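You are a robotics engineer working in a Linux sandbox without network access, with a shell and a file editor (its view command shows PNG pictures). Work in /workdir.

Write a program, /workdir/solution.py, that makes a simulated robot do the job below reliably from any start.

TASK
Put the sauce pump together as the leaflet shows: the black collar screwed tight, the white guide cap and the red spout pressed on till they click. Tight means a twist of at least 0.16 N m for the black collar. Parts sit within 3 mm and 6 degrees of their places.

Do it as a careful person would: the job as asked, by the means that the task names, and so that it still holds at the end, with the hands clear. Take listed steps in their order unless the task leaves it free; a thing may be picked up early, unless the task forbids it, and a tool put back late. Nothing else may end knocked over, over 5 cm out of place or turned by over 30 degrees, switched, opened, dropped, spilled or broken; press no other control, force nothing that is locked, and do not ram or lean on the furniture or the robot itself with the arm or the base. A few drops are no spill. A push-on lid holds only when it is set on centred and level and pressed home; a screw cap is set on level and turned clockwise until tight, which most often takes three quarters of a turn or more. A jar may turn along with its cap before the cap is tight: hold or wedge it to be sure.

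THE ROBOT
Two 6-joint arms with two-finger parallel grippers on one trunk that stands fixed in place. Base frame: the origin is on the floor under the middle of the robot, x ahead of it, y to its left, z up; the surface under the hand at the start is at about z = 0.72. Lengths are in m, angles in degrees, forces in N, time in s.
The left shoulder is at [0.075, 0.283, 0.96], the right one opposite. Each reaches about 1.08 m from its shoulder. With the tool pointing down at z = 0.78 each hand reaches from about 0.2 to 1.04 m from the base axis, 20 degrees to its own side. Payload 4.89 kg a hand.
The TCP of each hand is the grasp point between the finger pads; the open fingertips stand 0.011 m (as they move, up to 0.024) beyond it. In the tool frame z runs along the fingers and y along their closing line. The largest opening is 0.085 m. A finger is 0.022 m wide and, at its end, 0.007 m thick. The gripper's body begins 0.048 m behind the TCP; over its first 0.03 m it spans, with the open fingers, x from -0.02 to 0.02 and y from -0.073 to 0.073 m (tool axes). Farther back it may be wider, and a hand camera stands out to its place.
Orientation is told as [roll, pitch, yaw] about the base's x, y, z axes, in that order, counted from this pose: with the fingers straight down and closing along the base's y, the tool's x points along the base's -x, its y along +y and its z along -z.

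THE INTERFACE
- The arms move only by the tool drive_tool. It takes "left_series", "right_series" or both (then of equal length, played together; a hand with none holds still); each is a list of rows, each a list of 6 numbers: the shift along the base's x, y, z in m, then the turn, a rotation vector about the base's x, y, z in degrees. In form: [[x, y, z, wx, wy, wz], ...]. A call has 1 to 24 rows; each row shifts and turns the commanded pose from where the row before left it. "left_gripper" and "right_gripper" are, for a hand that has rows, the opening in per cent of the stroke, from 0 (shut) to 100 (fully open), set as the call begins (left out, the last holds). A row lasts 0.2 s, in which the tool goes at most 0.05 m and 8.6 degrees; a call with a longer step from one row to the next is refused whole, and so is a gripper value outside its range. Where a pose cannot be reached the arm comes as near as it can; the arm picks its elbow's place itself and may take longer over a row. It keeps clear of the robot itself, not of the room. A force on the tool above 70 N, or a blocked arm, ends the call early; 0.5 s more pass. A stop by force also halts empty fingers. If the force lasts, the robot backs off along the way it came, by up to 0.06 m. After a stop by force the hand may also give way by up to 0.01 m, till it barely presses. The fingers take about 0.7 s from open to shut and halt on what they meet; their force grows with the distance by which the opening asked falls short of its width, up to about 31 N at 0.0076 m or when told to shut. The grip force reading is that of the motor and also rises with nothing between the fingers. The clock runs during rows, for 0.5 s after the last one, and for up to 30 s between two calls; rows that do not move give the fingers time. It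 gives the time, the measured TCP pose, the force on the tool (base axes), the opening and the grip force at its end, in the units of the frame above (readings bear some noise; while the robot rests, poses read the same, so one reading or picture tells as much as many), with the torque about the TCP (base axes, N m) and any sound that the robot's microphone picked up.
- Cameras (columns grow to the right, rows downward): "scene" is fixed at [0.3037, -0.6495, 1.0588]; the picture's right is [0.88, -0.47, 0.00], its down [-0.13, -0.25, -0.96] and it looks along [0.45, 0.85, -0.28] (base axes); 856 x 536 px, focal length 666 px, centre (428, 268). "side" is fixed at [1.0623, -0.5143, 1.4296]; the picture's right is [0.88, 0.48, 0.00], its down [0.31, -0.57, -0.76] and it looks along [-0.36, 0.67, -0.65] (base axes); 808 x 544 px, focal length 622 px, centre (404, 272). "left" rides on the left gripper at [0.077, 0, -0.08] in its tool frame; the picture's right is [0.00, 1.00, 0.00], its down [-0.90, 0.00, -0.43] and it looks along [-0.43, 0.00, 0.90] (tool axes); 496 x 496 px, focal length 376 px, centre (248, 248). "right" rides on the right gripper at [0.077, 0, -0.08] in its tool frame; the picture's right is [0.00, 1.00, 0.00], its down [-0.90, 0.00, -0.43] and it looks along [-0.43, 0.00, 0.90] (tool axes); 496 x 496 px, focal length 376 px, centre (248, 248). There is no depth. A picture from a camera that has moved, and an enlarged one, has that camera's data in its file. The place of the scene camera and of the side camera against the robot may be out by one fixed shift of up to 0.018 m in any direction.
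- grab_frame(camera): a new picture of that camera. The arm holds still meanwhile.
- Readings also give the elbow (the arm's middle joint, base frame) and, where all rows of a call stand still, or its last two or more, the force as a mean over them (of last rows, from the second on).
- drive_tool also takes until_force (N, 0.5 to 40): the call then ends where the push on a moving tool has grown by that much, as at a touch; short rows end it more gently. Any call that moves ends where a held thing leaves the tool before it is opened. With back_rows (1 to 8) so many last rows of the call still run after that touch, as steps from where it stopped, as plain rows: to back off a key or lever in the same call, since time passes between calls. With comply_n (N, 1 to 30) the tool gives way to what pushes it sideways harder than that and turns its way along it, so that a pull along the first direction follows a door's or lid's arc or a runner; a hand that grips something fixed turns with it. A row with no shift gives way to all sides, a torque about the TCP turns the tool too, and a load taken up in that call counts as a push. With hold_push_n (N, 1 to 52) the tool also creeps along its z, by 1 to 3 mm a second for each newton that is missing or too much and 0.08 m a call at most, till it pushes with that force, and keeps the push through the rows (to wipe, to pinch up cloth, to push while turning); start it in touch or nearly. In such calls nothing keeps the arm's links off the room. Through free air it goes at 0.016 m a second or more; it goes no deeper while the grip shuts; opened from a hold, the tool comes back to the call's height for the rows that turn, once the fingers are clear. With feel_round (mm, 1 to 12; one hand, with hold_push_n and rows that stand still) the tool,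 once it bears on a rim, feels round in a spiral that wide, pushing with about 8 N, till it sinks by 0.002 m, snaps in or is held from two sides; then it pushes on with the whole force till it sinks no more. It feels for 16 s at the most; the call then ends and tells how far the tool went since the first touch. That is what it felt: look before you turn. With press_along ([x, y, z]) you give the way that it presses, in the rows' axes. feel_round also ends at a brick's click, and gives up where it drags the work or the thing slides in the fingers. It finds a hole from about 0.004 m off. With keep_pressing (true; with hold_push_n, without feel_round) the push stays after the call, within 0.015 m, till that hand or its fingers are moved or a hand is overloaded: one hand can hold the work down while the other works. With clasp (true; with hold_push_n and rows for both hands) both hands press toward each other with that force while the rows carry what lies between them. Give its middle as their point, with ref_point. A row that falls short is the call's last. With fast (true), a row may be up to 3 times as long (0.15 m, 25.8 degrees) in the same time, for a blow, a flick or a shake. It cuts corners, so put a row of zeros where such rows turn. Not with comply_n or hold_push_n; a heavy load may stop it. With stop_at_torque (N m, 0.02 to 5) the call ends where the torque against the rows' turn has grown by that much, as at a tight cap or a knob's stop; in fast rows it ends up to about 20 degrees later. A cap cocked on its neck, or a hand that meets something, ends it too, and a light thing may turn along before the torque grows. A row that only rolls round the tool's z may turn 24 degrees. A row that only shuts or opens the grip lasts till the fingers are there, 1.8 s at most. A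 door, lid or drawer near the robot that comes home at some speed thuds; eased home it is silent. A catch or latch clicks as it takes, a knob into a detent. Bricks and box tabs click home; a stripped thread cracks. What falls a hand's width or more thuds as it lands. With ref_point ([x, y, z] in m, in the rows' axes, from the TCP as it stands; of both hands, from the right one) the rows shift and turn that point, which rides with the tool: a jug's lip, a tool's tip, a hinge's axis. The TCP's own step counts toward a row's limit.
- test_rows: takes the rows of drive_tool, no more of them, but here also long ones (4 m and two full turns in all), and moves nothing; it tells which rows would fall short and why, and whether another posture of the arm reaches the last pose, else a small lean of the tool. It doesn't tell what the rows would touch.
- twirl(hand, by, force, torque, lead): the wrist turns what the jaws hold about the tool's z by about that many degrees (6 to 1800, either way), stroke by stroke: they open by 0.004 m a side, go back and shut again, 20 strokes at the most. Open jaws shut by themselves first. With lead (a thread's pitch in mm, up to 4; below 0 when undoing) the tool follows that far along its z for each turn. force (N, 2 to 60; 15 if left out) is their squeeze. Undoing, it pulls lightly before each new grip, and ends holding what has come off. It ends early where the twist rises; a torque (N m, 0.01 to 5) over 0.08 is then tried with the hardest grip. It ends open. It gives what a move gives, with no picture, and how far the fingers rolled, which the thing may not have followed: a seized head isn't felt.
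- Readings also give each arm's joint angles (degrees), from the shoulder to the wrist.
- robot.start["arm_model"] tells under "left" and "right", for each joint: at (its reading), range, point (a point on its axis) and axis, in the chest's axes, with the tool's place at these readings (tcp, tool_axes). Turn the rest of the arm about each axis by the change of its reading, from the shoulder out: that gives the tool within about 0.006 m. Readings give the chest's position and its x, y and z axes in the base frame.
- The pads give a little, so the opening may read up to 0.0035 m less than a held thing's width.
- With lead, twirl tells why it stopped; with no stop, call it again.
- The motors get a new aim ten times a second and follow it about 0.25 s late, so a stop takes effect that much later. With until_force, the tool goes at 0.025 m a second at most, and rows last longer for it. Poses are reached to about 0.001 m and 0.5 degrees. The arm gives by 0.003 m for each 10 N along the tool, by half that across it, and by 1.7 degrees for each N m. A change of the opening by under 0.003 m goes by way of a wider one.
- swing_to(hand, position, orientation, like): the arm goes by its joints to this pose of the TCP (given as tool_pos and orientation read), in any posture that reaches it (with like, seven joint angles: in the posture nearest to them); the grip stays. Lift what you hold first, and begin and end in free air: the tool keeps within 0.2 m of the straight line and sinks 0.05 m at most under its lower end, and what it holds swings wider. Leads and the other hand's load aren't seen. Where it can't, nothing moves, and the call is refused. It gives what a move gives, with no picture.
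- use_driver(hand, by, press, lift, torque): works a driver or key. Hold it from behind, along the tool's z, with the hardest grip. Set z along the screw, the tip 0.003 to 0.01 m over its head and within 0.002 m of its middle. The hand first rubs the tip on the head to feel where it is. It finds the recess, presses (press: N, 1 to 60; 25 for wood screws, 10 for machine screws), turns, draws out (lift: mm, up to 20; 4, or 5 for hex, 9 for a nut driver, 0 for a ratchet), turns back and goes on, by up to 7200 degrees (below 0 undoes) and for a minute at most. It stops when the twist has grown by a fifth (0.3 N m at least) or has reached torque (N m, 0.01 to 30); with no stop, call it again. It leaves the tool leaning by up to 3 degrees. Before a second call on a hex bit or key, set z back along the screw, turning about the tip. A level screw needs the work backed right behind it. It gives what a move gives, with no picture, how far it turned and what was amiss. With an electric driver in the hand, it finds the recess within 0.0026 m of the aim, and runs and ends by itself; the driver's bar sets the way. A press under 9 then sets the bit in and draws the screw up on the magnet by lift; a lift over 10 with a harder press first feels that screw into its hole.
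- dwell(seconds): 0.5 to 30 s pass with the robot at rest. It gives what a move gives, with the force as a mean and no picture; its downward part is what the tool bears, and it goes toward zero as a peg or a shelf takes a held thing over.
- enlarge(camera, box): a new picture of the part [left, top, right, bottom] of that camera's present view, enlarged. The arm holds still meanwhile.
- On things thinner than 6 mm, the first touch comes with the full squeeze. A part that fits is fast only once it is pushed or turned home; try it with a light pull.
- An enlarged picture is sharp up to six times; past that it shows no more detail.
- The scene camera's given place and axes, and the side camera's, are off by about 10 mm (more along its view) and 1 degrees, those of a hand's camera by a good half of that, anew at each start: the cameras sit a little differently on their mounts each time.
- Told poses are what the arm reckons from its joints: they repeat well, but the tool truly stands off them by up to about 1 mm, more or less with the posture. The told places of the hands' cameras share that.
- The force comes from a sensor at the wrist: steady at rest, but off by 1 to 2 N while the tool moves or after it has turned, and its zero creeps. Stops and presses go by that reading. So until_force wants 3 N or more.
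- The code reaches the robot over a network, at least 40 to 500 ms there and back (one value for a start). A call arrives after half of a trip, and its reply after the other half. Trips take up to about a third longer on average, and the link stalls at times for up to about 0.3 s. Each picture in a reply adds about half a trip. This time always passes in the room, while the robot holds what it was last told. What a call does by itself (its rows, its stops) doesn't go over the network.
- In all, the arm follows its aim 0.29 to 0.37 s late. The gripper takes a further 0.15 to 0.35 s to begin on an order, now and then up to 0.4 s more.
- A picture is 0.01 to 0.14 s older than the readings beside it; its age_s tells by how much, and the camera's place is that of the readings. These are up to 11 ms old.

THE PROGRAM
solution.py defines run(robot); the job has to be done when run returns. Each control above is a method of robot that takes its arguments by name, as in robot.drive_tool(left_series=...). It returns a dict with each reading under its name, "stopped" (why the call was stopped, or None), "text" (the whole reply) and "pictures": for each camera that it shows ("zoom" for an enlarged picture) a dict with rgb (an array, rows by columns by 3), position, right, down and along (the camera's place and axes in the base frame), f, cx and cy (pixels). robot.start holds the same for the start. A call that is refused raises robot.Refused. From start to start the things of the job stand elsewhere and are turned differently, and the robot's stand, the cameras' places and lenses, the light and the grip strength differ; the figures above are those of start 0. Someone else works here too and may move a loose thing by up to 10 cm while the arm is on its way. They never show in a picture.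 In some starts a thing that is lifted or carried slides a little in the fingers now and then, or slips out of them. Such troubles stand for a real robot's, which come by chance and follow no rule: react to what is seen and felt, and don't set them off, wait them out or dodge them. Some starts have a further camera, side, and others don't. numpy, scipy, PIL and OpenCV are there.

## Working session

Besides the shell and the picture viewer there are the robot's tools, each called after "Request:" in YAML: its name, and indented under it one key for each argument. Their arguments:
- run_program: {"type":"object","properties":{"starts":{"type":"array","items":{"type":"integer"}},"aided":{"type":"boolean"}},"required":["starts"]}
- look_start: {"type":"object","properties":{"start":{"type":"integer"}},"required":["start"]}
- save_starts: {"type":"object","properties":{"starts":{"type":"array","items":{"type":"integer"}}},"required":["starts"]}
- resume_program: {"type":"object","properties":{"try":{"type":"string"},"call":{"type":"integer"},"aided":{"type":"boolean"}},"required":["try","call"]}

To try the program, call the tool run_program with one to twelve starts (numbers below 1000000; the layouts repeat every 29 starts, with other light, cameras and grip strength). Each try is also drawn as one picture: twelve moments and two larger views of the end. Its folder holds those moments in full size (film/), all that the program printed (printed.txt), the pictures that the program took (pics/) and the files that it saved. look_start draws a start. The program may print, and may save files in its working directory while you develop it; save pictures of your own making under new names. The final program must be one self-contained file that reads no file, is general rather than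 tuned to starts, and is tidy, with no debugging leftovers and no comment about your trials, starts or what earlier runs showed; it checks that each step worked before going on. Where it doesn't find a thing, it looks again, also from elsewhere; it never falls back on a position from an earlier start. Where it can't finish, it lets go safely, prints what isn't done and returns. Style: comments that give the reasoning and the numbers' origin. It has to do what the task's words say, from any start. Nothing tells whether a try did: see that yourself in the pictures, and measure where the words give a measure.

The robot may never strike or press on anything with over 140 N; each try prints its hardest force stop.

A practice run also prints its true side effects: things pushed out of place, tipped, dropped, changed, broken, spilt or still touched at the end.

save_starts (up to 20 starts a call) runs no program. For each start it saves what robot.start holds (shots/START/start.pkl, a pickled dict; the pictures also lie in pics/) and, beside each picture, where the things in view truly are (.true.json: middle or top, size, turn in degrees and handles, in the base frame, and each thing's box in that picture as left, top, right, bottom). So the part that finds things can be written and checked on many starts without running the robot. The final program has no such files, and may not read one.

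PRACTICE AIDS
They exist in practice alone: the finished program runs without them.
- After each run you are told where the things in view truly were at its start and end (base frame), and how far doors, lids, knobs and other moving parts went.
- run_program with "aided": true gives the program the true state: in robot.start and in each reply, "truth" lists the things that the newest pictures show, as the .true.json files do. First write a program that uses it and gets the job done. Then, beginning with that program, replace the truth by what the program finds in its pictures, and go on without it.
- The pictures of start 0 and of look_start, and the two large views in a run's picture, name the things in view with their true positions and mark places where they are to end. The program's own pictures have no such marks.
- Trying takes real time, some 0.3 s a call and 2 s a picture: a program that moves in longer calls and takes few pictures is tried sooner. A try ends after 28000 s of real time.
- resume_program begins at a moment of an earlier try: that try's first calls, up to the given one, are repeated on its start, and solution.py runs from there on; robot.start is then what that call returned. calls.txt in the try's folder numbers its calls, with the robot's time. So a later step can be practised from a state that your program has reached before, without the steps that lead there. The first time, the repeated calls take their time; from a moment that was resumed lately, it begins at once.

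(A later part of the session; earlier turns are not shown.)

View /workdir/tmp/m1.png

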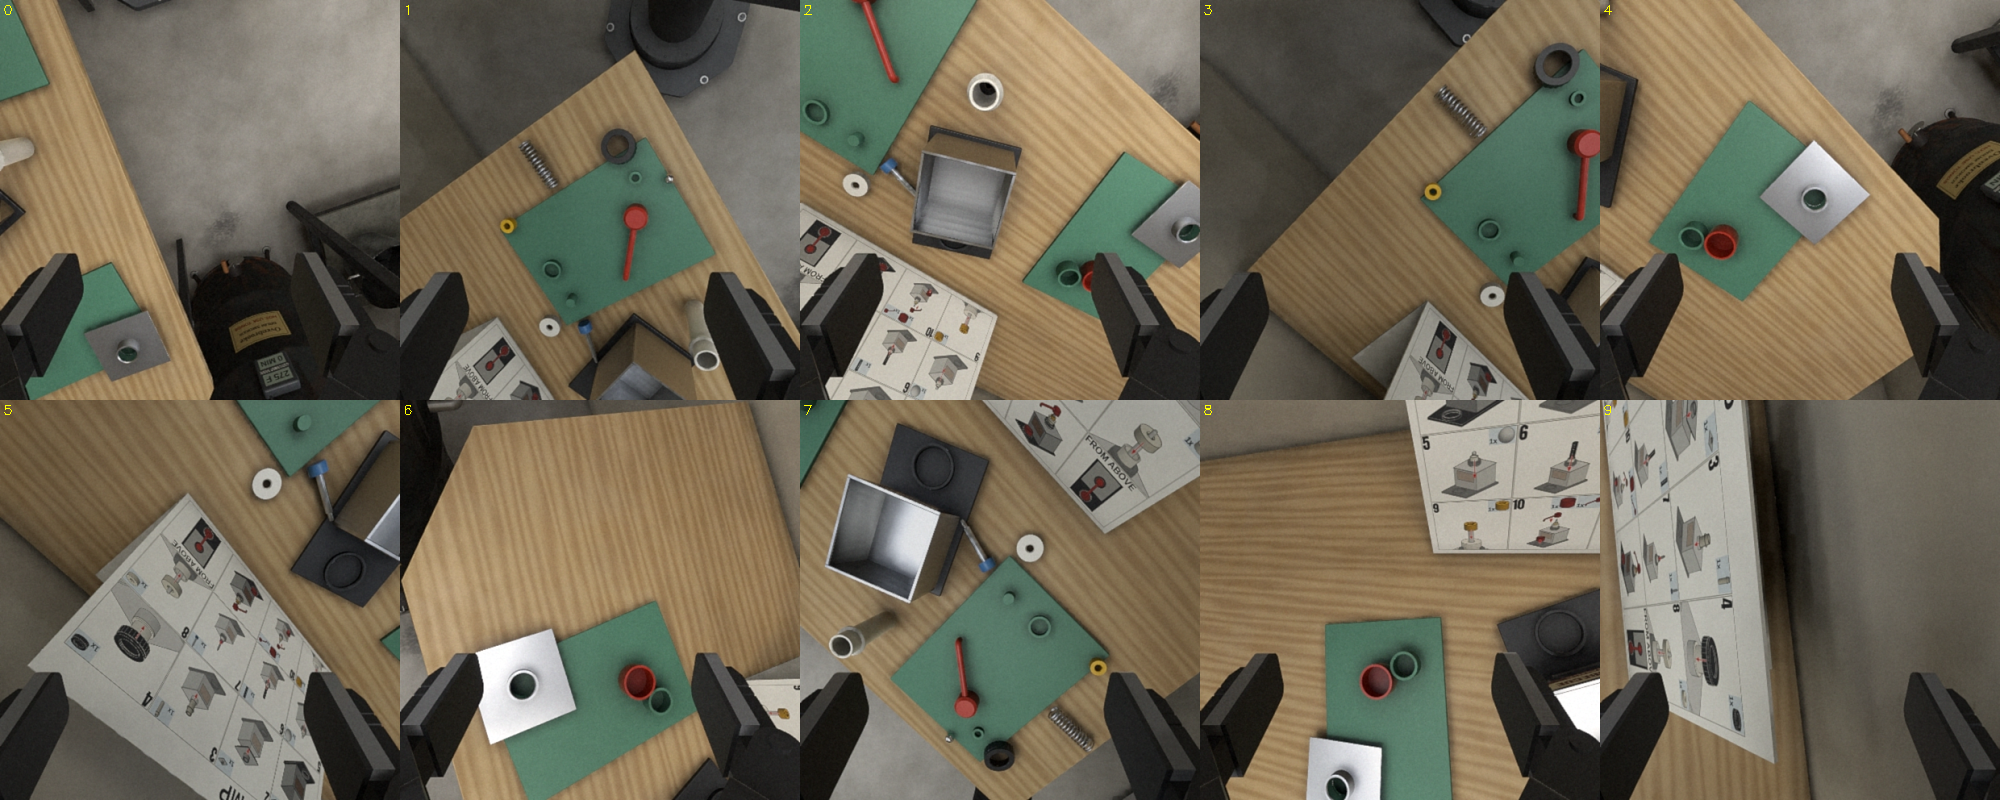

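View /workdir/tmp/m2.png

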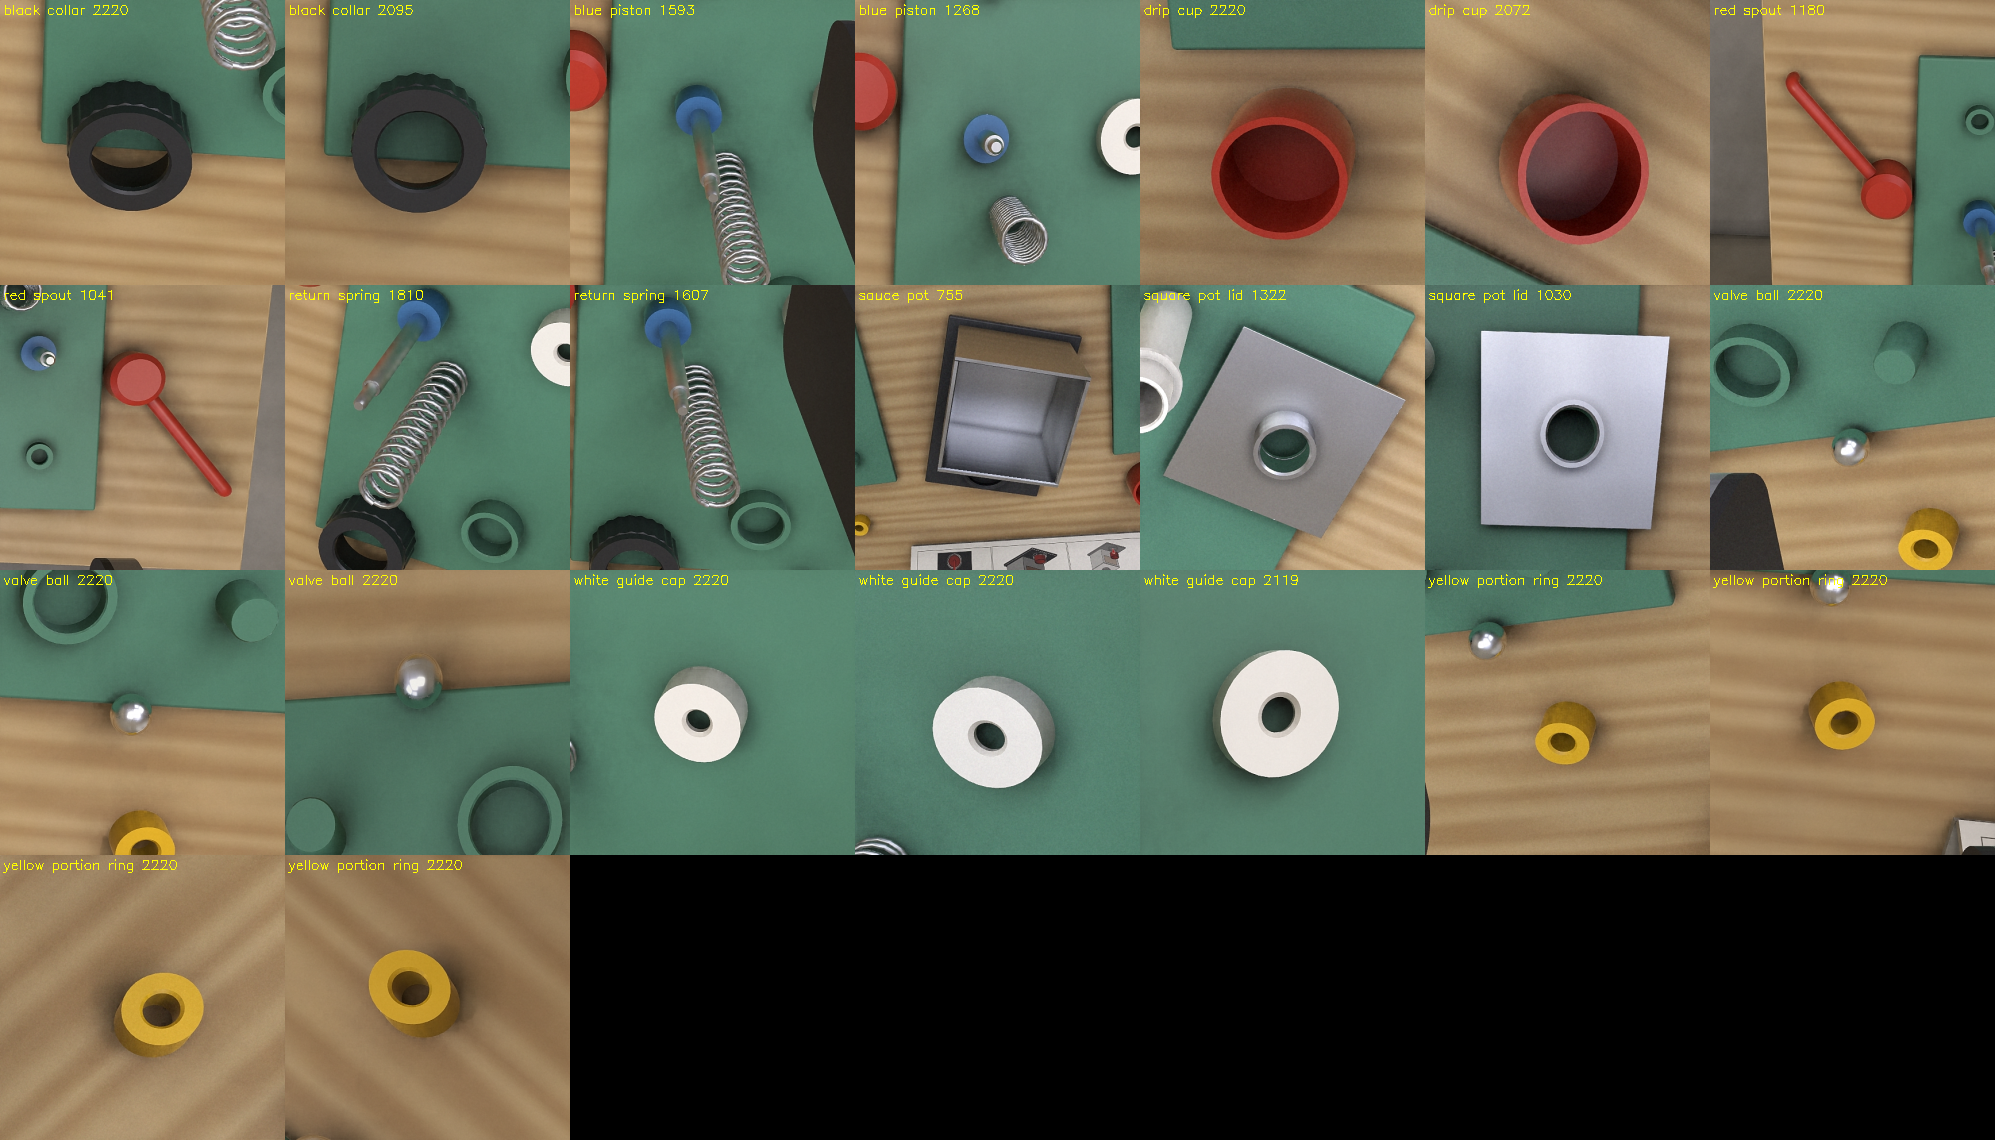

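Request:
run_program:
  starts: [1,2,3,4,5,6,7,8,9,10,11,12]
  aided: true

```text
start 1: the program ran to its end; ended at 48 s after 54 calls; force stops 0; side effects: none; picture: runs/007_start1/film.png
truly, at the start (base frame, m): sauce pot middle [0.794, 0.052, 0.772], turned -129.0 degrees; square pot lid middle [0.859, 0.356, 0.742], turned 140.0 degrees; pump barrel middle [0.996, 0.115, 0.783], turned -145.0 degrees; drip cup middle [0.991, 0.252, 0.743], turned 140.0 degrees; valve ball middle [0.472, 0.027, 0.736], turned -32.0 degrees; return spring middle [0.493, -0.017, 0.77], turned 38.0 degrees; blue piston middle [0.721, -0.121, 0.769], turned -152.0 degrees; yellow portion ring middle [0.647, 0.02, 0.727], turned -25.0 degrees; black collar middle [0.355, -0.05, 0.734], turned 80.0 degrees; white guide cap middle [0.559, -0.074, 0.734], turned 1.0 degrees; red spout middle [0.59, 0.133, 0.733], turned -131.0 degrees; pump parts board middle [0.541, -0.095, 0.734], turned -135.0 degrees
truly, at the end (base frame, m): sauce pot middle [0.794, 0.052, 0.772], turned -129.0 degrees; square pot lid middle [0.859, 0.356, 0.742], turned 140.0 degrees; pump barrel middle [0.996, 0.115, 0.783], turned -145.0 degrees; drip cup middle [0.991, 0.252, 0.743], turned 140.0 degrees; valve ball middle [0.472, 0.027, 0.736], turned -32.0 degrees; return spring middle [0.493, -0.017, 0.77], turned 38.0 degrees; blue piston middle [0.721, -0.121, 0.769], turned -152.0 degrees; yellow portion ring middle [0.647, 0.02, 0.727], turned -25.0 degrees; black collar middle [0.355, -0.05, 0.734], turned 80.0 degrees; white guide cap middle [0.559, -0.074, 0.734], turned 1.0 degrees; red spout middle [0.59, 0.133, 0.733], turned -131.0 degrees; leaflet middle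 [1.029, -0.053, 0.853], turned -136.0 degrees; pot lid board middle [0.88, 0.244, 0.736], turned -135.0 degrees

start 2: the program ran to its end; ended at 71 s after 58 calls; force stops 0; side effects: none; picture: runs/007_start2/film.png
truly, at the start (base frame, m): sauce pot middle [0.711, 0.135, 0.772], turned -140.0 degrees; square pot lid middle [0.864, 0.45, 0.741], turned -133.0 degrees; pump barrel middle [1.074, 0.36, 0.783], turned 27.0 degrees; drip cup middle [0.863, 0.16, 0.739], turned -137.0 degrees; valve ball middle [0.872, 0.119, 0.728], turned -142.0 degrees; return spring middle [0.621, -0.218, 0.731], turned 41.0 degrees; blue piston middle [0.506, 0.021, 0.769], turned 168.0 degrees; yellow portion ring middle [0.534, -0.141, 0.735], turned 6.0 degrees; black collar middle [0.369, -0.067, 0.729], turned -65.0 degrees; white guide cap middle [0.619, 0.264, 0.726], turned -112.0 degrees; red spout middle [0.852, 0.019, 0.733], turned 123.0 degrees; pump parts board middle [0.541, -0.025, 0.734], turned -135.0 degrees
truly, at the end (base frame, m): sauce pot middle [0.711, 0.135, 0.772], turned -140.0 degrees; square pot lid middle [0.864, 0.45, 0.741], turned -133.0 degrees; pump barrel middle [1.074, 0.36, 0.783], turned 27.0 degrees; drip cup middle [0.863, 0.16, 0.739], turned -137.0 degrees; valve ball middle [0.872, 0.119, 0.728], turned -142.0 degrees; return spring middle [0.621, -0.218, 0.731], turned 41.0 degrees; blue piston middle [0.506, 0.021, 0.769], turned 168.0 degrees; yellow portion ring middle [0.534, -0.141, 0.735], turned 6.0 degrees; black collar middle [0.369, -0.067, 0.729], turned -65.0 degrees; white guide cap middle [0.619, 0.264, 0.726], turned -112.0 degrees; red spout middle [0.852, 0.019, 0.733], turned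 123.0 degrees; leaflet middle [0.999, -0.068, 0.853], turned -135.0 degrees; pot lid board middle [0.88, 0.315, 0.736], turned -135.0 degrees

start 3: the program ran to its end; ended at 46 s after 56 calls; force stops 0; side effects: none; picture: runs/007_start3/film.png
truly, at the start (base frame, m): sauce pot middle [0.832, 0.231, 0.772], turned -85.0 degrees; square pot lid middle [0.775, 0.406, 0.742], turned -93.0 degrees; pump barrel middle [0.872, 0.58, 0.783], turned 71.0 degrees; drip cup middle [0.927, 0.44, 0.743], turned 76.0 degrees; valve ball middle [0.746, 0.104, 0.728], turned -142.0 degrees; return spring middle [0.868, -0.107, 0.77], turned -75.0 degrees; blue piston middle [0.619, 0.023, 0.761], turned 0.0 degrees; yellow portion ring middle [0.675, 0.231, 0.727], turned 109.0 degrees; black collar middle [0.97, -0.058, 0.734], turned 28.0 degrees; white guide cap middle [0.825, -0.205, 0.726], turned 40.0 degrees; red spout middle [0.712, -0.203, 0.733], turned 73.0 degrees; pot lid board middle [0.804, 0.437, 0.736], turned -87.0 degrees; pump parts board middle [0.8, -0.035, 0.734], turned -90.0 degrees
truly, at the end (base frame, m): sauce pot middle [0.832, 0.231, 0.772], turned -85.0 degrees; square pot lid middle [0.775, 0.406, 0.742], turned -93.0 degrees; pump barrel middle [0.872, 0.58, 0.783], turned 71.0 degrees; drip cup middle [0.927, 0.44, 0.743], turned 76.0 degrees; valve ball middle [0.746, 0.104, 0.728], turned -142.0 degrees; return spring middle [0.868, -0.107, 0.77], turned -75.0 degrees; blue piston middle [0.619, 0.023, 0.761], turned 0.0 degrees; yellow portion ring middle [0.675, 0.231, 0.727], turned 109.0 degrees; black collar middle [0.97, -0.058, 0.734], turned 28.0 degrees; white guide cap middle [0.825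, -0.205, 0.726], turned 40.0 degrees; red spout middle [0.712, -0.203, 0.733], turned 73.0 degrees; leaflet middle [1.086, 0.31, 0.853], turned -87.0 degrees; pump parts board middle [0.8, -0.035, 0.734], turned -90.0 degrees

start 4: the program ran to its end; ended at 55 s after 54 calls; force stops 0; side effects: none; picture: runs/007_start4/film.png
truly, at the start (base frame, m): sauce pot middle [0.842, 0.111, 0.772], turned -133.0 degrees; square pot lid middle [0.953, 0.354, 0.742], turned -27.0 degrees; pump barrel middle [0.751, 0.244, 0.783], turned -25.0 degrees; drip cup middle [1.008, 0.027, 0.735], turned -168.0 degrees; valve ball middle [0.479, 0.04, 0.728], turned 98.0 degrees; return spring middle [0.685, 0.168, 0.762], turned -103.0 degrees; blue piston middle [0.921, -0.041, 0.761], turned 132.0 degrees; yellow portion ring middle [0.739, -0.037, 0.735], turned -130.0 degrees; black collar middle [0.637, -0.056, 0.737], turned -54.0 degrees; white guide cap middle [0.734, -0.202, 0.732], turned 42.0 degrees; red spout middle [0.551, -0.163, 0.739], turned -81.0 degrees; pump parts board middle [0.647, -0.06, 0.734], turned -135.0 degrees
truly, at the end (base frame, m): sauce pot middle [0.842, 0.111, 0.772], turned -133.0 degrees; square pot lid middle [0.953, 0.354, 0.742], turned -27.0 degrees; pump barrel middle [0.751, 0.244, 0.783], turned -25.0 degrees; drip cup middle [1.008, 0.027, 0.735], turned -168.0 degrees; valve ball middle [0.479, 0.04, 0.728], turned 98.0 degrees; return spring middle [0.685, 0.168, 0.762], turned -103.0 degrees; blue piston middle [0.921, -0.041, 0.761], turned 132.0 degrees; yellow portion ring middle [0.739, -0.037, 0.735], turned -130.0 degrees; black collar middle [0.637, -0.056, 0.737], turned -54.0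 degrees; white guide cap middle [0.734, -0.202, 0.732], turned 42.0 degrees; red spout middle [0.551, -0.163, 0.739], turned -81.0 degrees; leaflet middle [1.052, -0.155, 0.853], turned -135.0 degrees; pot lid board middle [1.015, 0.257, 0.736], turned -135.0 degrees

start 5: the program ran to its end; ended at 46 s after 59 calls; force stops 0; side effects: none; picture: runs/007_start5/film.png
truly, at the start (base frame, m): sauce pot middle [0.8, 0.073, 0.772], turned -47.0 degrees; square pot lid middle [0.896, 0.404, 0.742], turned 164.0 degrees; pump barrel middle [1.025, 0.187, 0.783], turned -139.0 degrees; drip cup middle [0.778, 0.31, 0.743], turned -86.0 degrees; valve ball middle [0.55, -0.017, 0.736], turned -18.0 degrees; return spring middle [0.678, 0.117, 0.762], turned 88.0 degrees; blue piston middle [0.572, -0.156, 0.769], turned -21.0 degrees; yellow portion ring middle [0.73, 0.176, 0.727], turned 58.0 degrees; black collar middle [0.471, -0.179, 0.729], turned -84.0 degrees; white guide cap middle [0.538, 0.073, 0.734], turned -116.0 degrees; red spout middle [0.703, -0.136, 0.733], turned -18.0 degrees; pump parts board middle [0.541, -0.025, 0.734], turned -135.0 degrees; leaflet middle [0.989, -0.09, 0.853], turned -135.0 degrees
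truly, at the end (base frame, m): sauce pot middle [0.8, 0.073, 0.772], turned -47.0 degrees; square pot lid middle [0.896, 0.404, 0.742], turned 164.0 degrees; pump barrel middle [1.025, 0.187, 0.783], turned -139.0 degrees; drip cup middle [0.778, 0.31, 0.743], turned -86.0 degrees; valve ball middle [0.55, -0.017, 0.736], turned -18.0 degrees; return spring middle [0.678, 0.117, 0.762], turned 88.0 degrees; blue piston middle [0.572, -0.156, 0.769], turned -21.0 degrees; yellow portion ring middle [0.73, 0.176, 0.727], turned 58.0 degrees; black collar middle [0.471, -0.179, 0.729], turned -84.0 degrees; white guide cap middle [0.538, 0.073, 0.734], turned -116.0 degrees; red spout middle [0.703, -0.136, 0.733], turned -18.0 degrees; leaflet middle [0.989, -0.09, 0.853], turned -135.0 degrees; pot lid board middle [0.88, 0.315, 0.736], turned -135.0 degrees

start 6: the program ran to its end; ended at 66 s after 56 calls; force stops 0; side effects: none; picture: runs/007_start6/film.png
truly, at the start (base frame, m): sauce pot middle [0.721, 0.141, 0.772], turned -135.0 degrees; square pot lid middle [0.815, 0.408, 0.742], turned -133.0 degrees; pump barrel middle [0.996, 0.134, 0.783], turned 57.0 degrees; drip cup middle [0.859, 0.256, 0.743], turned -110.0 degrees; valve ball middle [0.373, 0.059, 0.728], turned -172.0 degrees; return spring middle [0.557, 0.202, 0.762], turned -101.0 degrees; blue piston middle [0.863, 0.071, 0.761], turned 45.0 degrees; yellow portion ring middle [0.643, 0.267, 0.727], turned -4.0 degrees; black collar middle [0.498, -0.008, 0.737], turned 132.0 degrees; white guide cap middle [0.389, -0.113, 0.726], turned 146.0 degrees; red spout middle [0.669, -0.024, 0.74], turned 134.0 degrees; pot lid board middle [0.882, 0.31,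 0.736], turned -138.0 degrees; take-away box right side middle [0.703, 0.29, 0.611], turned to 0.0 degrees (shut 90.0, open 0.0); pump parts board middle [0.541, -0.025, 0.734], turned -135.0 degrees; take-away box right back ear middle [0.621, 0.208, 0.611], turned to 0.0 degrees (shut 90.0, open 0.0); take-away box right front ear middle [0.784, 0.371, 0.611], turned to -0.0 degrees (shut 90.0, open 0.0)
truly, at the end (base frame, m): sauce pot middle [0.721, 0.141, 0.772], turned -135.0 degrees; square pot lid middle [0.815, 0.408, 0.742], turned -133.0 degrees; pump barrel middle [0.996, 0.134, 0.783], turned 57.0 degrees; drip cup middle [0.859, 0.256, 0.743], turned -110.0 degrees; valve ball middle [0.373, 0.059, 0.728], turned -172.0 degrees; return spring middle [0.557, 0.202, 0.762], turned -101.0 degrees; blue piston middle [0.863, 0.071, 0.761], turned 45.0 degrees; yellow portion ring middle [0.643, 0.267, 0.727], turned -4.0 degrees; black collar middle [0.498, -0.008, 0.737], turned 132.0 degrees; white guide cap middle [0.389, -0.113, 0.726], turned 146.0 degrees; red spout middle [0.669, -0.024, 0.74], turned 134.0 degrees; leaflet middle [0.99, -0.086, 0.853], turned -139.0 degrees; pot lid board middle [0.882, 0.31, 0.736], turned -138.0 degrees
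truly, parts that move: take-away box right side turns from 90 (shut) to 0 (open) degrees: 0 at the start, 0 to 0 on the way, 0 at the end; take-away box right back ear turns from 90 (shut) to 0 (open) degrees: 0 at the start, 0 to 0 on the way, 0 at the end; take-away box right front ear turns from 90 (shut) to 0 (open) degrees: -0 at the start, -0 to -0 on the way, -0 at the end

start 7: the program ran to its end; ended at 61 s after 55 calls; force stops 0; side effects: none; picture: runs/007_start7/film.png
truly, at the start (base frame, m): sauce pot middle [0.777, 0.077, 0.772], turned -142.0 degrees; square pot lid middle [0.879, 0.298, 0.742], turned 103.0 degrees; pump barrel middle [0.989, 0.016, 0.783], turned -42.0 degrees; drip cup middle [1.009, 0.222, 0.743], turned 105.0 degrees; valve ball middle [0.447, -0.025, 0.728], turned 120.0 degrees; return spring middle [0.686, 0.199, 0.762], turned -124.0 degrees; blue piston middle [0.583, 0.031, 0.769], turned -75.0 degrees; yellow portion ring middle [0.866, -0.066, 0.727], turned -89.0 degrees; black collar middle [0.423, -0.085, 0.734], turned -160.0 degrees; white guide cap middle [0.767, -0.288, 0.726], turned -145.0 degrees; red spout middle [0.718, -0.137, 0.741], turned -143.0 degrees; pump parts board middle [0.612, -0.095, 0.734], turned -135.0 degrees
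truly, at the end (base frame, m): sauce pot middle [0.777, 0.077, 0.772], turned -142.0 degrees; square pot lid middle [0.879, 0.298, 0.742], turned 103.0 degrees; pump barrel middle [0.989, 0.016, 0.783], turned -42.0 degrees; drip cup middle [1.009, 0.222, 0.743], turned 105.0 degrees; valve ball middle [0.447, -0.025, 0.728], turned 120.0 degrees; return spring middle [0.686, 0.199, 0.762], turned -124.0 degrees; blue piston middle [0.583, 0.031, 0.769], turned -75.0 degrees; yellow portion ring middle [0.866, -0.066, 0.727], turned -89.0 degrees; black collar middle [0.423, -0.085, 0.734], turned -160.0 degrees; white guide cap middle [0.767, -0.288, 0.726], turned -145.0 degrees; red spout middle [0.718, -0.137, 0.741], turned -143.0 degrees; leaflet middle [1.034, -0.152, 0.853], turned -130.0 degrees; pot lid board middle [0.967, 0.252, 0.736], turned -134.0 degrees

start 8: the program ran to its end; ended at 61 s after 53 calls; force stops 0; side effects: none; picture: runs/007_start8/film.png
truly, at the start (base frame, m): sauce pot middle [0.764, 0.193, 0.772], turned -95.0 degrees; square pot lid middle [0.723, 0.352, 0.742], turned -91.0 degrees; pump barrel middle [0.893, 0.486, 0.791], turned -10.0 degrees; drip cup middle [0.819, 0.48, 0.743], turned -34.0 degrees; valve ball middle [0.633, 0.014, 0.736], turned -159.0 degrees; return spring middle [0.812, -0.084, 0.77], turned 107.0 degrees; blue piston middle [0.895, -0.03, 0.769], turned 113.0 degrees; yellow portion ring middle [0.645, -0.264, 0.727], turned 22.0 degrees; black collar middle [0.719, -0.084, 0.737], turned -12.0 degrees; white guide cap middle [0.592, -0.148, 0.733], turned 135.0 degrees; red spout middle [0.854, -0.212, 0.733], turned 122.0 degrees; pump parts board middle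 [0.747, -0.084, 0.734], turned -89.0 degrees; pot lid board middle [0.75, 0.395, 0.736], turned -90.0 degrees
truly, at the end (base frame, m): sauce pot middle [0.764, 0.193, 0.772], turned -95.0 degrees; square pot lid middle [0.723, 0.352, 0.742], turned -91.0 degrees; pump barrel middle [0.893, 0.486, 0.791], turned -10.0 degrees; drip cup middle [0.819, 0.48, 0.743], turned -34.0 degrees; valve ball middle [0.633, 0.014, 0.736], turned -159.0 degrees; return spring middle [0.812, -0.084, 0.77], turned 107.0 degrees; blue piston middle [0.895, -0.03, 0.769], turned 113.0 degrees; yellow portion ring middle [0.645, -0.264, 0.727], turned 22.0 degrees; black collar middle [0.719, -0.084, 0.737], turned -12.0 degrees; white guide cap middle [0.592, -0.148, 0.733], turned 135.0 degrees; red spout middle [0.854, -0.212, 0.733], turned 122.0 degrees; leaflet middle [1.102, 0.165, 0.853], turned -91.0 degrees; pump parts board middle [0.747, -0.084, 0.734], turned -89.0 degrees

start 9: the program ran to its end; ended at 62 s after 55 calls; force stops 0; side effects: none; picture: runs/007_start9/film.png
truly, at the start (base frame, m): sauce pot middle [0.857, 0.06, 0.772], turned -135.0 degrees; square pot lid middle [0.871, 0.304, 0.742], turned 41.0 degrees; pump barrel middle [0.719, 0.201, 0.783], turned -121.0 degrees; drip cup middle [1.078, 0.266, 0.743], turned -57.0 degrees; valve ball middle [0.66, 0.053, 0.736], turned 101.0 degrees; return spring middle [0.871, -0.125, 0.762], turned 116.0 degrees; blue piston middle [0.503, -0.17, 0.761], turned 108.0 degrees; yellow portion ring middle [0.706, 0.063, 0.727], turned -117.0 degrees; black collar middle [0.554, -0.109, 0.737], turned -79.0 degrees; white guide cap middle [0.621, 0.162, 0.726], turned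 27.0 degrees; red spout middle [0.773, -0.187, 0.738], turned -74.0 degrees; pump parts board middle [0.647, -0.06, 0.734], turned -135.0 degrees
truly, at the end (base frame, m): sauce pot middle [0.857, 0.06, 0.772], turned -135.0 degrees; square pot lid middle [0.871, 0.304, 0.742], turned 41.0 degrees; pump barrel middle [0.719, 0.201, 0.783], turned -121.0 degrees; drip cup middle [1.078, 0.266, 0.743], turned -57.0 degrees; valve ball middle [0.66, 0.053, 0.736], turned 101.0 degrees; return spring middle [0.871, -0.125, 0.762], turned 116.0 degrees; blue piston middle [0.503, -0.17, 0.761], turned 108.0 degrees; yellow portion ring middle [0.706, 0.063, 0.727], turned -117.0 degrees; black collar middle [0.554, -0.109, 0.737], turned -79.0 degrees; white guide cap middle [0.621, 0.162, 0.726], turned 27.0 degrees; red spout middle [0.773, -0.187, 0.738], turned -74.0 degrees; pot lid board middle [0.967, 0.251, 0.736], turned -131.0 degrees; leaflet middle [1.144, -0.091, 0.853], turned -133.0 degrees

start 10: the program ran to its end; ended at 48 s after 57 calls; force stops 0; side effects: none; picture: runs/007_start10/film.png
truly, at the start (base frame, m): sauce pot middle [0.708, 0.156, 0.772], turned 145.0 degrees; square pot lid middle [0.96, 0.322, 0.742], turned -133.0 degrees; pump barrel middle [0.905, 0.42, 0.791], turned -69.0 degrees; drip cup middle [1.072, 0.208, 0.735], turned 74.0 degrees; valve ball middle [0.482, 0.115, 0.736], turned 54.0 degrees; return spring middle [0.585, -0.006, 0.77], turned 59.0 degrees; blue piston middle [0.91, 0.088, 0.761], turned -4.0 degrees; yellow portion ring middle [0.464, -0.167, 0.727], turned -78.0 degrees; black collar middle [0.537, 0.045, 0.737], turned 90.0 degrees; white guide cap middle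 [0.337, -0.005, 0.726], turned -48.0 degrees; red spout middle [0.721, -0.118, 0.733], turned 132.0 degrees; pump parts board middle [0.541, -0.025, 0.734], turned -135.0 degrees; pot lid board middle [0.88, 0.315, 0.736], turned -135.0 degrees
truly, at the end (base frame, m): sauce pot middle [0.708, 0.156, 0.772], turned 145.0 degrees; square pot lid middle [0.96, 0.322, 0.742], turned -133.0 degrees; pump barrel middle [0.905, 0.42, 0.791], turned -69.0 degrees; drip cup middle [1.072, 0.208, 0.735], turned 74.0 degrees; valve ball middle [0.482, 0.115, 0.736], turned 54.0 degrees; return spring middle [0.585, -0.006, 0.77], turned 59.0 degrees; blue piston middle [0.91, 0.088, 0.761], turned -4.0 degrees; yellow portion ring middle [0.464, -0.167, 0.727], turned -78.0 degrees; black collar middle [0.537, 0.045, 0.737], turned 90.0 degrees; white guide cap middle [0.337, -0.005, 0.726], turned -48.0 degrees; red spout middle [0.721, -0.118, 0.733], turned 132.0 degrees; leaflet middle [1.003, -0.096, 0.853], turned -135.0 degrees; pot lid board middle [0.88, 0.315, 0.736], turned -135.0 degrees

start 11: the program ran to its end; ended at 45 s after 54 calls; force stops 0; side effects: none; picture: runs/007_start11/film.png
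truly, at the start (base frame, m): sauce pot middle [0.858, 0.182, 0.772], turned -98.0 degrees; square pot lid middle [0.664, 0.482, 0.742], turned -69.0 degrees; pump barrel middle [0.72, 0.311, 0.791], turned 115.0 degrees; drip cup middle [0.793, 0.454, 0.743], turned -105.0 degrees; valve ball middle [0.664, 0.144, 0.728], turned -114.0 degrees; return spring middle [0.889, -0.186, 0.77], turned -114.0 degrees; blue piston middle [0.794, -0.082, 0.769], turned -138.0 degrees; yellow portion ring middle [0.948, -0.136, 0.727], turned -108.0 degrees; black collar middle [0.726, -0.028, 0.737], turned -96.0 degrees; white guide cap middle [0.797, -0.241, 0.726], turned 140.0 degrees; red spout middle [0.659, -0.26, 0.733], turned -94.0 degrees; pump parts board middle [0.75, -0.085, 0.734], turned -90.0 degrees; pot lid board middle [0.75, 0.395, 0.736], turned -90.0 degrees
truly, at the end (base frame, m): sauce pot middle [0.858, 0.182, 0.772], turned -98.0 degrees; square pot lid middle [0.664, 0.482, 0.742], turned -69.0 degrees; pump barrel middle [0.72, 0.311, 0.791], turned 115.0 degrees; drip cup middle [0.793, 0.454, 0.743], turned -105.0 degrees; valve ball middle [0.664, 0.144, 0.728], turned -114.0 degrees; return spring middle [0.889, -0.186, 0.77], turned -114.0 degrees; blue piston middle [0.794, -0.082, 0.769], turned -138.0 degrees; yellow portion ring middle [0.948, -0.136, 0.727], turned -108.0 degrees; black collar middle [0.726, -0.028, 0.737], turned -96.0 degrees; white guide cap middle [0.797, -0.241, 0.726], turned 140.0 degrees; red spout middle [0.659, -0.26, 0.733], turned -94.0 degrees; leaflet middle [1.103, 0.128, 0.853], turned -91.0 degrees; pump parts board middle [0.75, -0.085, 0.734], turned -90.0 degrees

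start 12: the program ran to its end; ended at 59 s after 57 calls; force stops 0; side effects: none; picture: runs/007_start12/film.png
truly, at the start (base frame, m): sauce pot middle [0.808, 0.117, 0.772], turned -113.0 degrees; square pot lid middle [0.997, 0.415, 0.742], turned 127.0 degrees; pump barrel middle [0.985, 0.178, 0.791], turned 132.0 degrees; drip cup middle [0.912, 0.285, 0.743], turned -142.0 degrees; valve ball middle [0.61, 0.167, 0.728], turned 85.0 degrees; return spring middle [0.646, -0.182, 0.77], turned 170.0 degrees; blue piston middle [0.716, -0.113, 0.769], turned 38.0 degrees; yellow portion ring middle [0.71, 0.285, 0.727], turned 153.0 degrees; black collar middle [0.455, 0.054, 0.734], turned 76.0 degrees; white guide cap middle [0.508, 0.12, 0.726], turned -27.0 degrees; red spout middle [0.488, -0.124, 0.738], turned -66.0 degrees; pump parts board middle [0.612, -0.025, 0.734], turned -135.0 degrees; sauce board middle [0.541, -0.103, 0.614], turned -135.0 degrees; take-away box right back ear middle [0.692, 0.208, 0.611], turned to 0.0 degrees (shut 90.0, open 0.0); take-away box right lid wing middle [0.618, 0.12, 0.611], turned to 0.0 degrees (shut 90.0, open 0.0)
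truly, at the end (base frame, m): sauce pot middle [0.808, 0.117, 0.772], turned -113.0 degrees; square pot lid middle [0.997, 0.415, 0.742], turned 127.0 degrees; pump barrel middle [0.985, 0.178, 0.791], turned 132.0 degrees; drip cup middle [0.912, 0.285, 0.743], turned -142.0 degrees; valve ball middle [0.61, 0.167, 0.728], turned 85.0 degrees; return spring middle [0.646, -0.182, 0.77], turned 170.0 degrees; blue piston middle [0.716, -0.113, 0.769], turned 38.0 degrees; yellow portion ring middle [0.71, 0.285, 0.727], turned 153.0 degrees; black collar middle [0.455, 0.054, 0.734], turned 76.0 degrees; white guide cap middle [0.508, 0.12, 0.726], turned -27.0 degrees; red spout middle [0.488, -0.124, 0.738], turned -66.0 degrees; leaflet middle [0.983, -0.13, 0.853], turned -140.0 degrees; pot lid board middle [0.953, 0.302, 0.736], turned -139.0 degrees
truly, parts that move: take-away box right back ear turns from 90 (shut) to 0 (open) degrees: 0 at the start, 0 to 0 on the way, 0 at the end; take-away box right lid wing turns from 90 (shut) to 0 (open) degrees: 0 at the start, 0 to 0 on the way, 0 at the end
```

Request:
run_program:
  starts: [13,15,16,17,18,19]
  aided: true

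```text
start 13: the program ran to its end; ended at 50 s after 57 calls; force stops 0; side effects: none; picture: runs/008_start13/film.png
truly, at the start (base frame, m): sauce pot middle [0.727, 0.169, 0.772], turned -85.0 degrees; square pot lid middle [0.738, 0.38, 0.742], turned -76.0 degrees; pump barrel middle [0.804, 0.577, 0.739], turned -169.0 degrees; drip cup middle [0.913, 0.292, 0.742], turned -166.0 degrees; valve ball middle [0.673, -0.1, 0.736], turned -32.0 degrees; return spring middle [0.613, 0.054, 0.762], turned -9.0 degrees; blue piston middle [0.643, -0.246, 0.761], turned 145.0 degrees; yellow portion ring middle [0.778, -0.015, 0.735], turned 18.0 degrees; black collar middle [0.71, 0.009, 0.737], turned -167.0 degrees; white guide cap middle [1.021, -0.211, 0.726], turned -158.0 degrees; red spout middle [0.768, -0.235, 0.738], turned 47.0 degrees; pump parts board middle [0.75, -0.085, 0.734], turned -90.0 degrees; pot lid board middle [0.761, 0.398, 0.736], turned -91.0 degrees
truly, at the end (base frame, m): sauce pot middle [0.727, 0.169, 0.772], turned -85.0 degrees; square pot lid middle [0.738, 0.38, 0.742], turned -76.0 degrees; pump barrel middle [0.804, 0.577, 0.739], turned -169.0 degrees; drip cup middle [0.913, 0.292, 0.742], turned -166.0 degrees; valve ball middle [0.673, -0.1, 0.736], turned -32.0 degrees; return spring middle [0.613, 0.054, 0.762], turned -9.0 degrees; blue piston middle [0.643, -0.246, 0.761], turned 145.0 degrees; yellow portion ring middle [0.778, -0.015, 0.735], turned 18.0 degrees; black collar middle [0.71, 0.009, 0.737], turned -167.0 degrees; white guide cap middle [1.021, -0.211, 0.726], turned -158.0 degrees; red spout middle [0.768, -0.235, 0.738], turned 47.0 degrees; leaflet middle [1.098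, 0.195, 0.853], turned -99.0 degrees; pump parts board middle [0.75, -0.085, 0.734], turned -90.0 degrees

start 15: the program ran to its end; ended at 69 s after 58 calls; force stops 0; side effects: none; picture: runs/008_start15/film.png
truly, at the start (base frame, m): sauce pot middle [0.747, 0.107, 0.772], turned -133.0 degrees; square pot lid middle [0.902, 0.403, 0.742], turned -22.0 degrees; pump barrel middle [1.032, 0.359, 0.783], turned -57.0 degrees; drip cup middle [0.82, 0.208, 0.74], turned 79.0 degrees; valve ball middle [0.503, -0.055, 0.736], turned -169.0 degrees; return spring middle [0.455, -0.06, 0.77], turned 94.0 degrees; blue piston middle [0.558, -0.041, 0.769], turned -174.0 degrees; yellow portion ring middle [0.59, 0.182, 0.727], turned 109.0 degrees; black collar middle [0.846, -0.037, 0.729], turned 50.0 degrees; white guide cap middle [0.707, 0.287, 0.726], turned 11.0 degrees; red spout middle [0.559, -0.115, 0.741], turned -59.0 degrees; pump parts board middle [0.545, -0.072, 0.734], turned -144.0 degrees; pot lid board middle [0.916, 0.279, 0.736], turned -135.0 degrees
truly, at the end (base frame, m): sauce pot middle [0.747, 0.107, 0.772], turned -133.0 degrees; square pot lid middle [0.902, 0.403, 0.742], turned -22.0 degrees; pump barrel middle [1.032, 0.359, 0.783], turned -57.0 degrees; drip cup middle [0.82, 0.208, 0.74], turned 79.0 degrees; valve ball middle [0.503, -0.055, 0.736], turned -169.0 degrees; return spring middle [0.455, -0.06, 0.77], turned 94.0 degrees; blue piston middle [0.558, -0.041, 0.769], turned -174.0 degrees; yellow portion ring middle [0.59, 0.182, 0.727], turned 109.0 degrees; black collar middle [0.846, -0.037, 0.729], turned 50.0 degrees; white guide cap middle [0.707, 0.287, 0.726], turned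 11.0 degrees; red spout middle [0.559, -0.115, 0.741], turned -59.0 degrees; leaflet middle [1.025, -0.081, 0.853], turned -137.0 degrees; pot lid board middle [0.916, 0.279, 0.736], turned -135.0 degrees

start 16: the program ran to its end; ended at 46 s after 53 calls; force stops 0; side effects: none; picture: runs/008_start16/film.png
truly, at the start (base frame, m): sauce pot middle [0.821, 0.054, 0.772], turned 47.0 degrees; square pot lid middle [0.959, 0.308, 0.742], turned 100.0 degrees; pump barrel middle [0.671, 0.276, 0.783], turned -80.0 degrees; drip cup middle [0.994, 0.135, 0.741], turned -114.0 degrees; valve ball middle [0.709, -0.023, 0.728], turned 5.0 degrees; return spring middle [0.801, -0.087, 0.762], turned -32.0 degrees; blue piston middle [0.569, -0.18, 0.769], turned -94.0 degrees; yellow portion ring middle [0.464, 0.083, 0.727], turned 44.0 degrees; black collar middle [0.464, -0.163, 0.729], turned 111.0 degrees; white guide cap middle [0.576, -0.031, 0.734], turned 143.0 degrees; red spout middle [0.623, 0.174, 0.733], turned -180.0 degrees; pump parts board middle [0.576, -0.06, 0.734], turned -135.0 degrees
truly, at the end (base frame, m): sauce pot middle [0.821, 0.054, 0.772], turned 47.0 degrees; square pot lid middle [0.959, 0.308, 0.742], turned 100.0 degrees; pump barrel middle [0.671, 0.276, 0.783], turned -80.0 degrees; drip cup middle [0.994, 0.135, 0.741], turned -114.0 degrees; valve ball middle [0.709, -0.023, 0.728], turned 5.0 degrees; return spring middle [0.801, -0.087, 0.762], turned -32.0 degrees; blue piston middle [0.569, -0.18, 0.769], turned -94.0 degrees; yellow portion ring middle [0.464, 0.083, 0.727], turned 44.0 degrees; black collar middle [0.464, -0.163, 0.729], turned 111.0 degrees; white guide cap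 middle [0.576, -0.031, 0.734], turned 143.0 degrees; red spout middle [0.623, 0.174, 0.733], turned -180.0 degrees; leaflet middle [1.047, -0.082, 0.853], turned -138.0 degrees; pot lid board middle [0.916, 0.279, 0.736], turned -135.0 degrees

start 17: the program ran to its end; ended at 46 s after 55 calls; force stops 0; side effects: none; picture: runs/008_start17/film.png
truly, at the start (base frame, m): sauce pot middle [0.799, 0.176, 0.772], turned -85.0 degrees; square pot lid middle [0.664, 0.354, 0.742], turned 176.0 degrees; pump barrel middle [1.037, 0.42, 0.783], turned -51.0 degrees; drip cup middle [0.964, 0.34, 0.735], turned 93.0 degrees; valve ball middle [0.561, -0.203, 0.728], turned 163.0 degrees; return spring middle [0.742, -0.088, 0.77], turned -160.0 degrees; blue piston middle [0.808, -0.005, 0.769], turned -121.0 degrees; yellow portion ring middle [0.79, -0.073, 0.735], turned -173.0 degrees; black collar middle [0.821, -0.16, 0.737], turned 53.0 degrees; white guide cap middle [0.635, -0.205, 0.732], turned 160.0 degrees; red spout middle [0.728, -0.216, 0.739], turned 11.0 degrees; pump parts board middle [0.75, -0.085, 0.734], turned -90.0 degrees; pot lid board middle [0.75, 0.395, 0.736], turned -90.0 degrees
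truly, at the end (base frame, m): sauce pot middle [0.799, 0.176, 0.772], turned -85.0 degrees; square pot lid middle [0.664, 0.354, 0.742], turned 176.0 degrees; pump barrel middle [1.037, 0.42, 0.783], turned -51.0 degrees; drip cup middle [0.964, 0.34, 0.735], turned 93.0 degrees; valve ball middle [0.561, -0.203, 0.728], turned 163.0 degrees; return spring middle [0.742, -0.088, 0.77], turned -160.0 degrees; blue piston middle [0.808, -0.005, 0.769], turned -121.0 degrees; yellow portion ring middle [0.79, -0.073, 0.735], turned -173.0 degrees; black collar middle [0.821, -0.16, 0.737], turned 53.0 degrees; white guide cap middle [0.635, -0.205, 0.732], turned 160.0 degrees; red spout middle [0.728, -0.216, 0.739], turned 11.0 degrees; leaflet middle [1.113, 0.139, 0.853], turned -92.0 degrees; pump parts board middle [0.75, -0.085, 0.734], turned -90.0 degrees

start 18: the program ran to its end; ended at 61 s after 56 calls; force stops 0; side effects: none; picture: runs/008_start18/film.png
truly, at the start (base frame, m): sauce pot middle [0.752, 0.116, 0.772], turned -161.0 degrees; square pot lid middle [0.814, 0.369, 0.742], turned -20.0 degrees; pump barrel middle [1.077, 0.192, 0.783], turned 141.0 degrees; drip cup middle [0.943, 0.153, 0.741], turned -66.0 degrees; valve ball middle [0.687, -0.135, 0.728], turned -59.0 degrees; return spring middle [0.54, 0.168, 0.762], turned 156.0 degrees; blue piston middle [0.409, 0.079, 0.761], turned 94.0 degrees; yellow portion ring middle [0.601, -0.124, 0.735], turned -142.0 degrees; black collar middle [0.62, 0.243, 0.729], turned 82.0 degrees; white guide cap middle [0.389, -0.081, 0.726], turned -70.0 degrees; red spout middle [0.517, -0.195, 0.733], turned 60.0 degrees; leaflet middle [0.958, -0.073,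 0.853], turned -131.0 degrees; pump parts board middle [0.541, -0.025, 0.734], turned -135.0 degrees; pot lid board middle [0.88, 0.315, 0.736], turned -135.0 degrees
truly, at the end (base frame, m): sauce pot middle [0.752, 0.116, 0.772], turned -161.0 degrees; square pot lid middle [0.814, 0.369, 0.742], turned -20.0 degrees; pump barrel middle [1.077, 0.192, 0.783], turned 141.0 degrees; drip cup middle [0.943, 0.153, 0.741], turned -66.0 degrees; valve ball middle [0.687, -0.135, 0.728], turned -59.0 degrees; return spring middle [0.54, 0.168, 0.762], turned 156.0 degrees; blue piston middle [0.409, 0.079, 0.761], turned 94.0 degrees; yellow portion ring middle [0.601, -0.124, 0.735], turned -142.0 degrees; black collar middle [0.62, 0.243, 0.729], turned 82.0 degrees; white guide cap middle [0.389, -0.081, 0.726], turned -70.0 degrees; red spout middle [0.517, -0.195, 0.733], turned 60.0 degrees; leaflet middle [0.958, -0.073, 0.853], turned -131.0 degrees; pot lid board middle [0.88, 0.315, 0.736], turned -135.0 degrees

start 19: the program ran to its end; ended at 65 s after 57 calls; force stops 0; side effects: none; picture: runs/008_start19/film.png
truly, at the start (base frame, m): sauce pot middle [0.651, 0.119, 0.772], turned 49.0 degrees; square pot lid middle [0.867, 0.343, 0.742], turned 42.0 degrees; pump barrel middle [0.905, 0.118, 0.791], turned 136.0 degrees; drip cup middle [0.701, 0.26, 0.74], turned -125.0 degrees; valve ball middle [0.613, -0.022, 0.736], turned 173.0 degrees; return spring middle [0.803, 0.129, 0.762], turned 121.0 degrees; blue piston middle [0.755, -0.002, 0.761], turned -37.0 degrees; yellow portion ring middle [0.373, -0.03, 0.727], turned -103.0 degrees; black collar middle [0.491, -0.172, 0.737], turned -37.0 degrees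; white guide cap middle [0.816, -0.022, 0.726], turned -10.0 degrees; red spout middle [0.745, -0.106, 0.733], turned -135.0 degrees; pump parts board middle [0.541, -0.095, 0.734], turned -135.0 degrees; pot lid board middle [0.88, 0.244, 0.736], turned -135.0 degrees; leaflet middle [0.949, -0.217, 0.853], turned -137.0 degrees; take-away box right front ear middle [0.784, 0.301, 0.611], turned to -0.0 degrees (shut 90.0, open 0.0); take-away box right side middle [0.702, 0.219, 0.611], turned to 0.0 degrees (shut 90.0, open 0.0)
truly, at the end (base frame, m): sauce pot middle [0.651, 0.119, 0.772], turned 49.0 degrees; square pot lid middle [0.867, 0.343, 0.742], turned 42.0 degrees; pump barrel middle [0.905, 0.118, 0.791], turned 136.0 degrees; drip cup middle [0.701, 0.26, 0.74], turned -125.0 degrees; valve ball middle [0.613, -0.022, 0.736], turned 173.0 degrees; return spring middle [0.803, 0.129, 0.762], turned 121.0 degrees; blue piston middle [0.755, -0.002, 0.761], turned -37.0 degrees; yellow portion ring middle [0.373, -0.03, 0.727], turned -103.0 degrees; black collar middle [0.491, -0.172, 0.737], turned -37.0 degrees; white guide cap middle [0.816, -0.022, 0.726], turned -10.0 degrees; red spout middle [0.745, -0.106, 0.733], turned -135.0 degrees; leaflet middle [0.949, -0.217, 0.853], turned -137.0 degrees; pot lid board middle [0.88, 0.244, 0.736], turned -135.0 degrees
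truly, parts that move: take-away box right front ear turns from 90 (shut) to 0 (open) degrees: -0 at the start, -0 to -0 on the way, -0 at the end; take-away box right side turns from 90 (shut) to 0 (open) degrees: 0 at the start, 0 to 0 on the way, 0 at the end
```

```bash
cd /workdir; for d in runs/00[78]_*; do cp $d/data.pkl data/s${d##*start}.pkl; done; ls data | wc -l; for d in runs/007_*; do echo $d $(stat -c %y $d/solution.py | cut -c12-19) $(stat -c %y $d/data.pkl | cut -c12-19); done
```

```text
20
runs/007_start1 04:59:08 05:00:19
runs/007_start10 05:00:20 05:01:24
runs/007_start11 04:59:09 05:00:15
runs/007_start12 04:59:11 05:00:30
runs/007_start2 04:59:47 05:01:15
runs/007_start3 04:59:43 05:00:55
runs/007_start4 05:00:21 05:01:28
runs/007_start5 04:59:43 05:00:55
runs/007_start6 05:00:22 05:01:39
runs/007_start7 05:00:20 05:01:33
runs/007_start8 04:59:44 05:01:02
runs/007_start9 04:59:11 05:00:35
```

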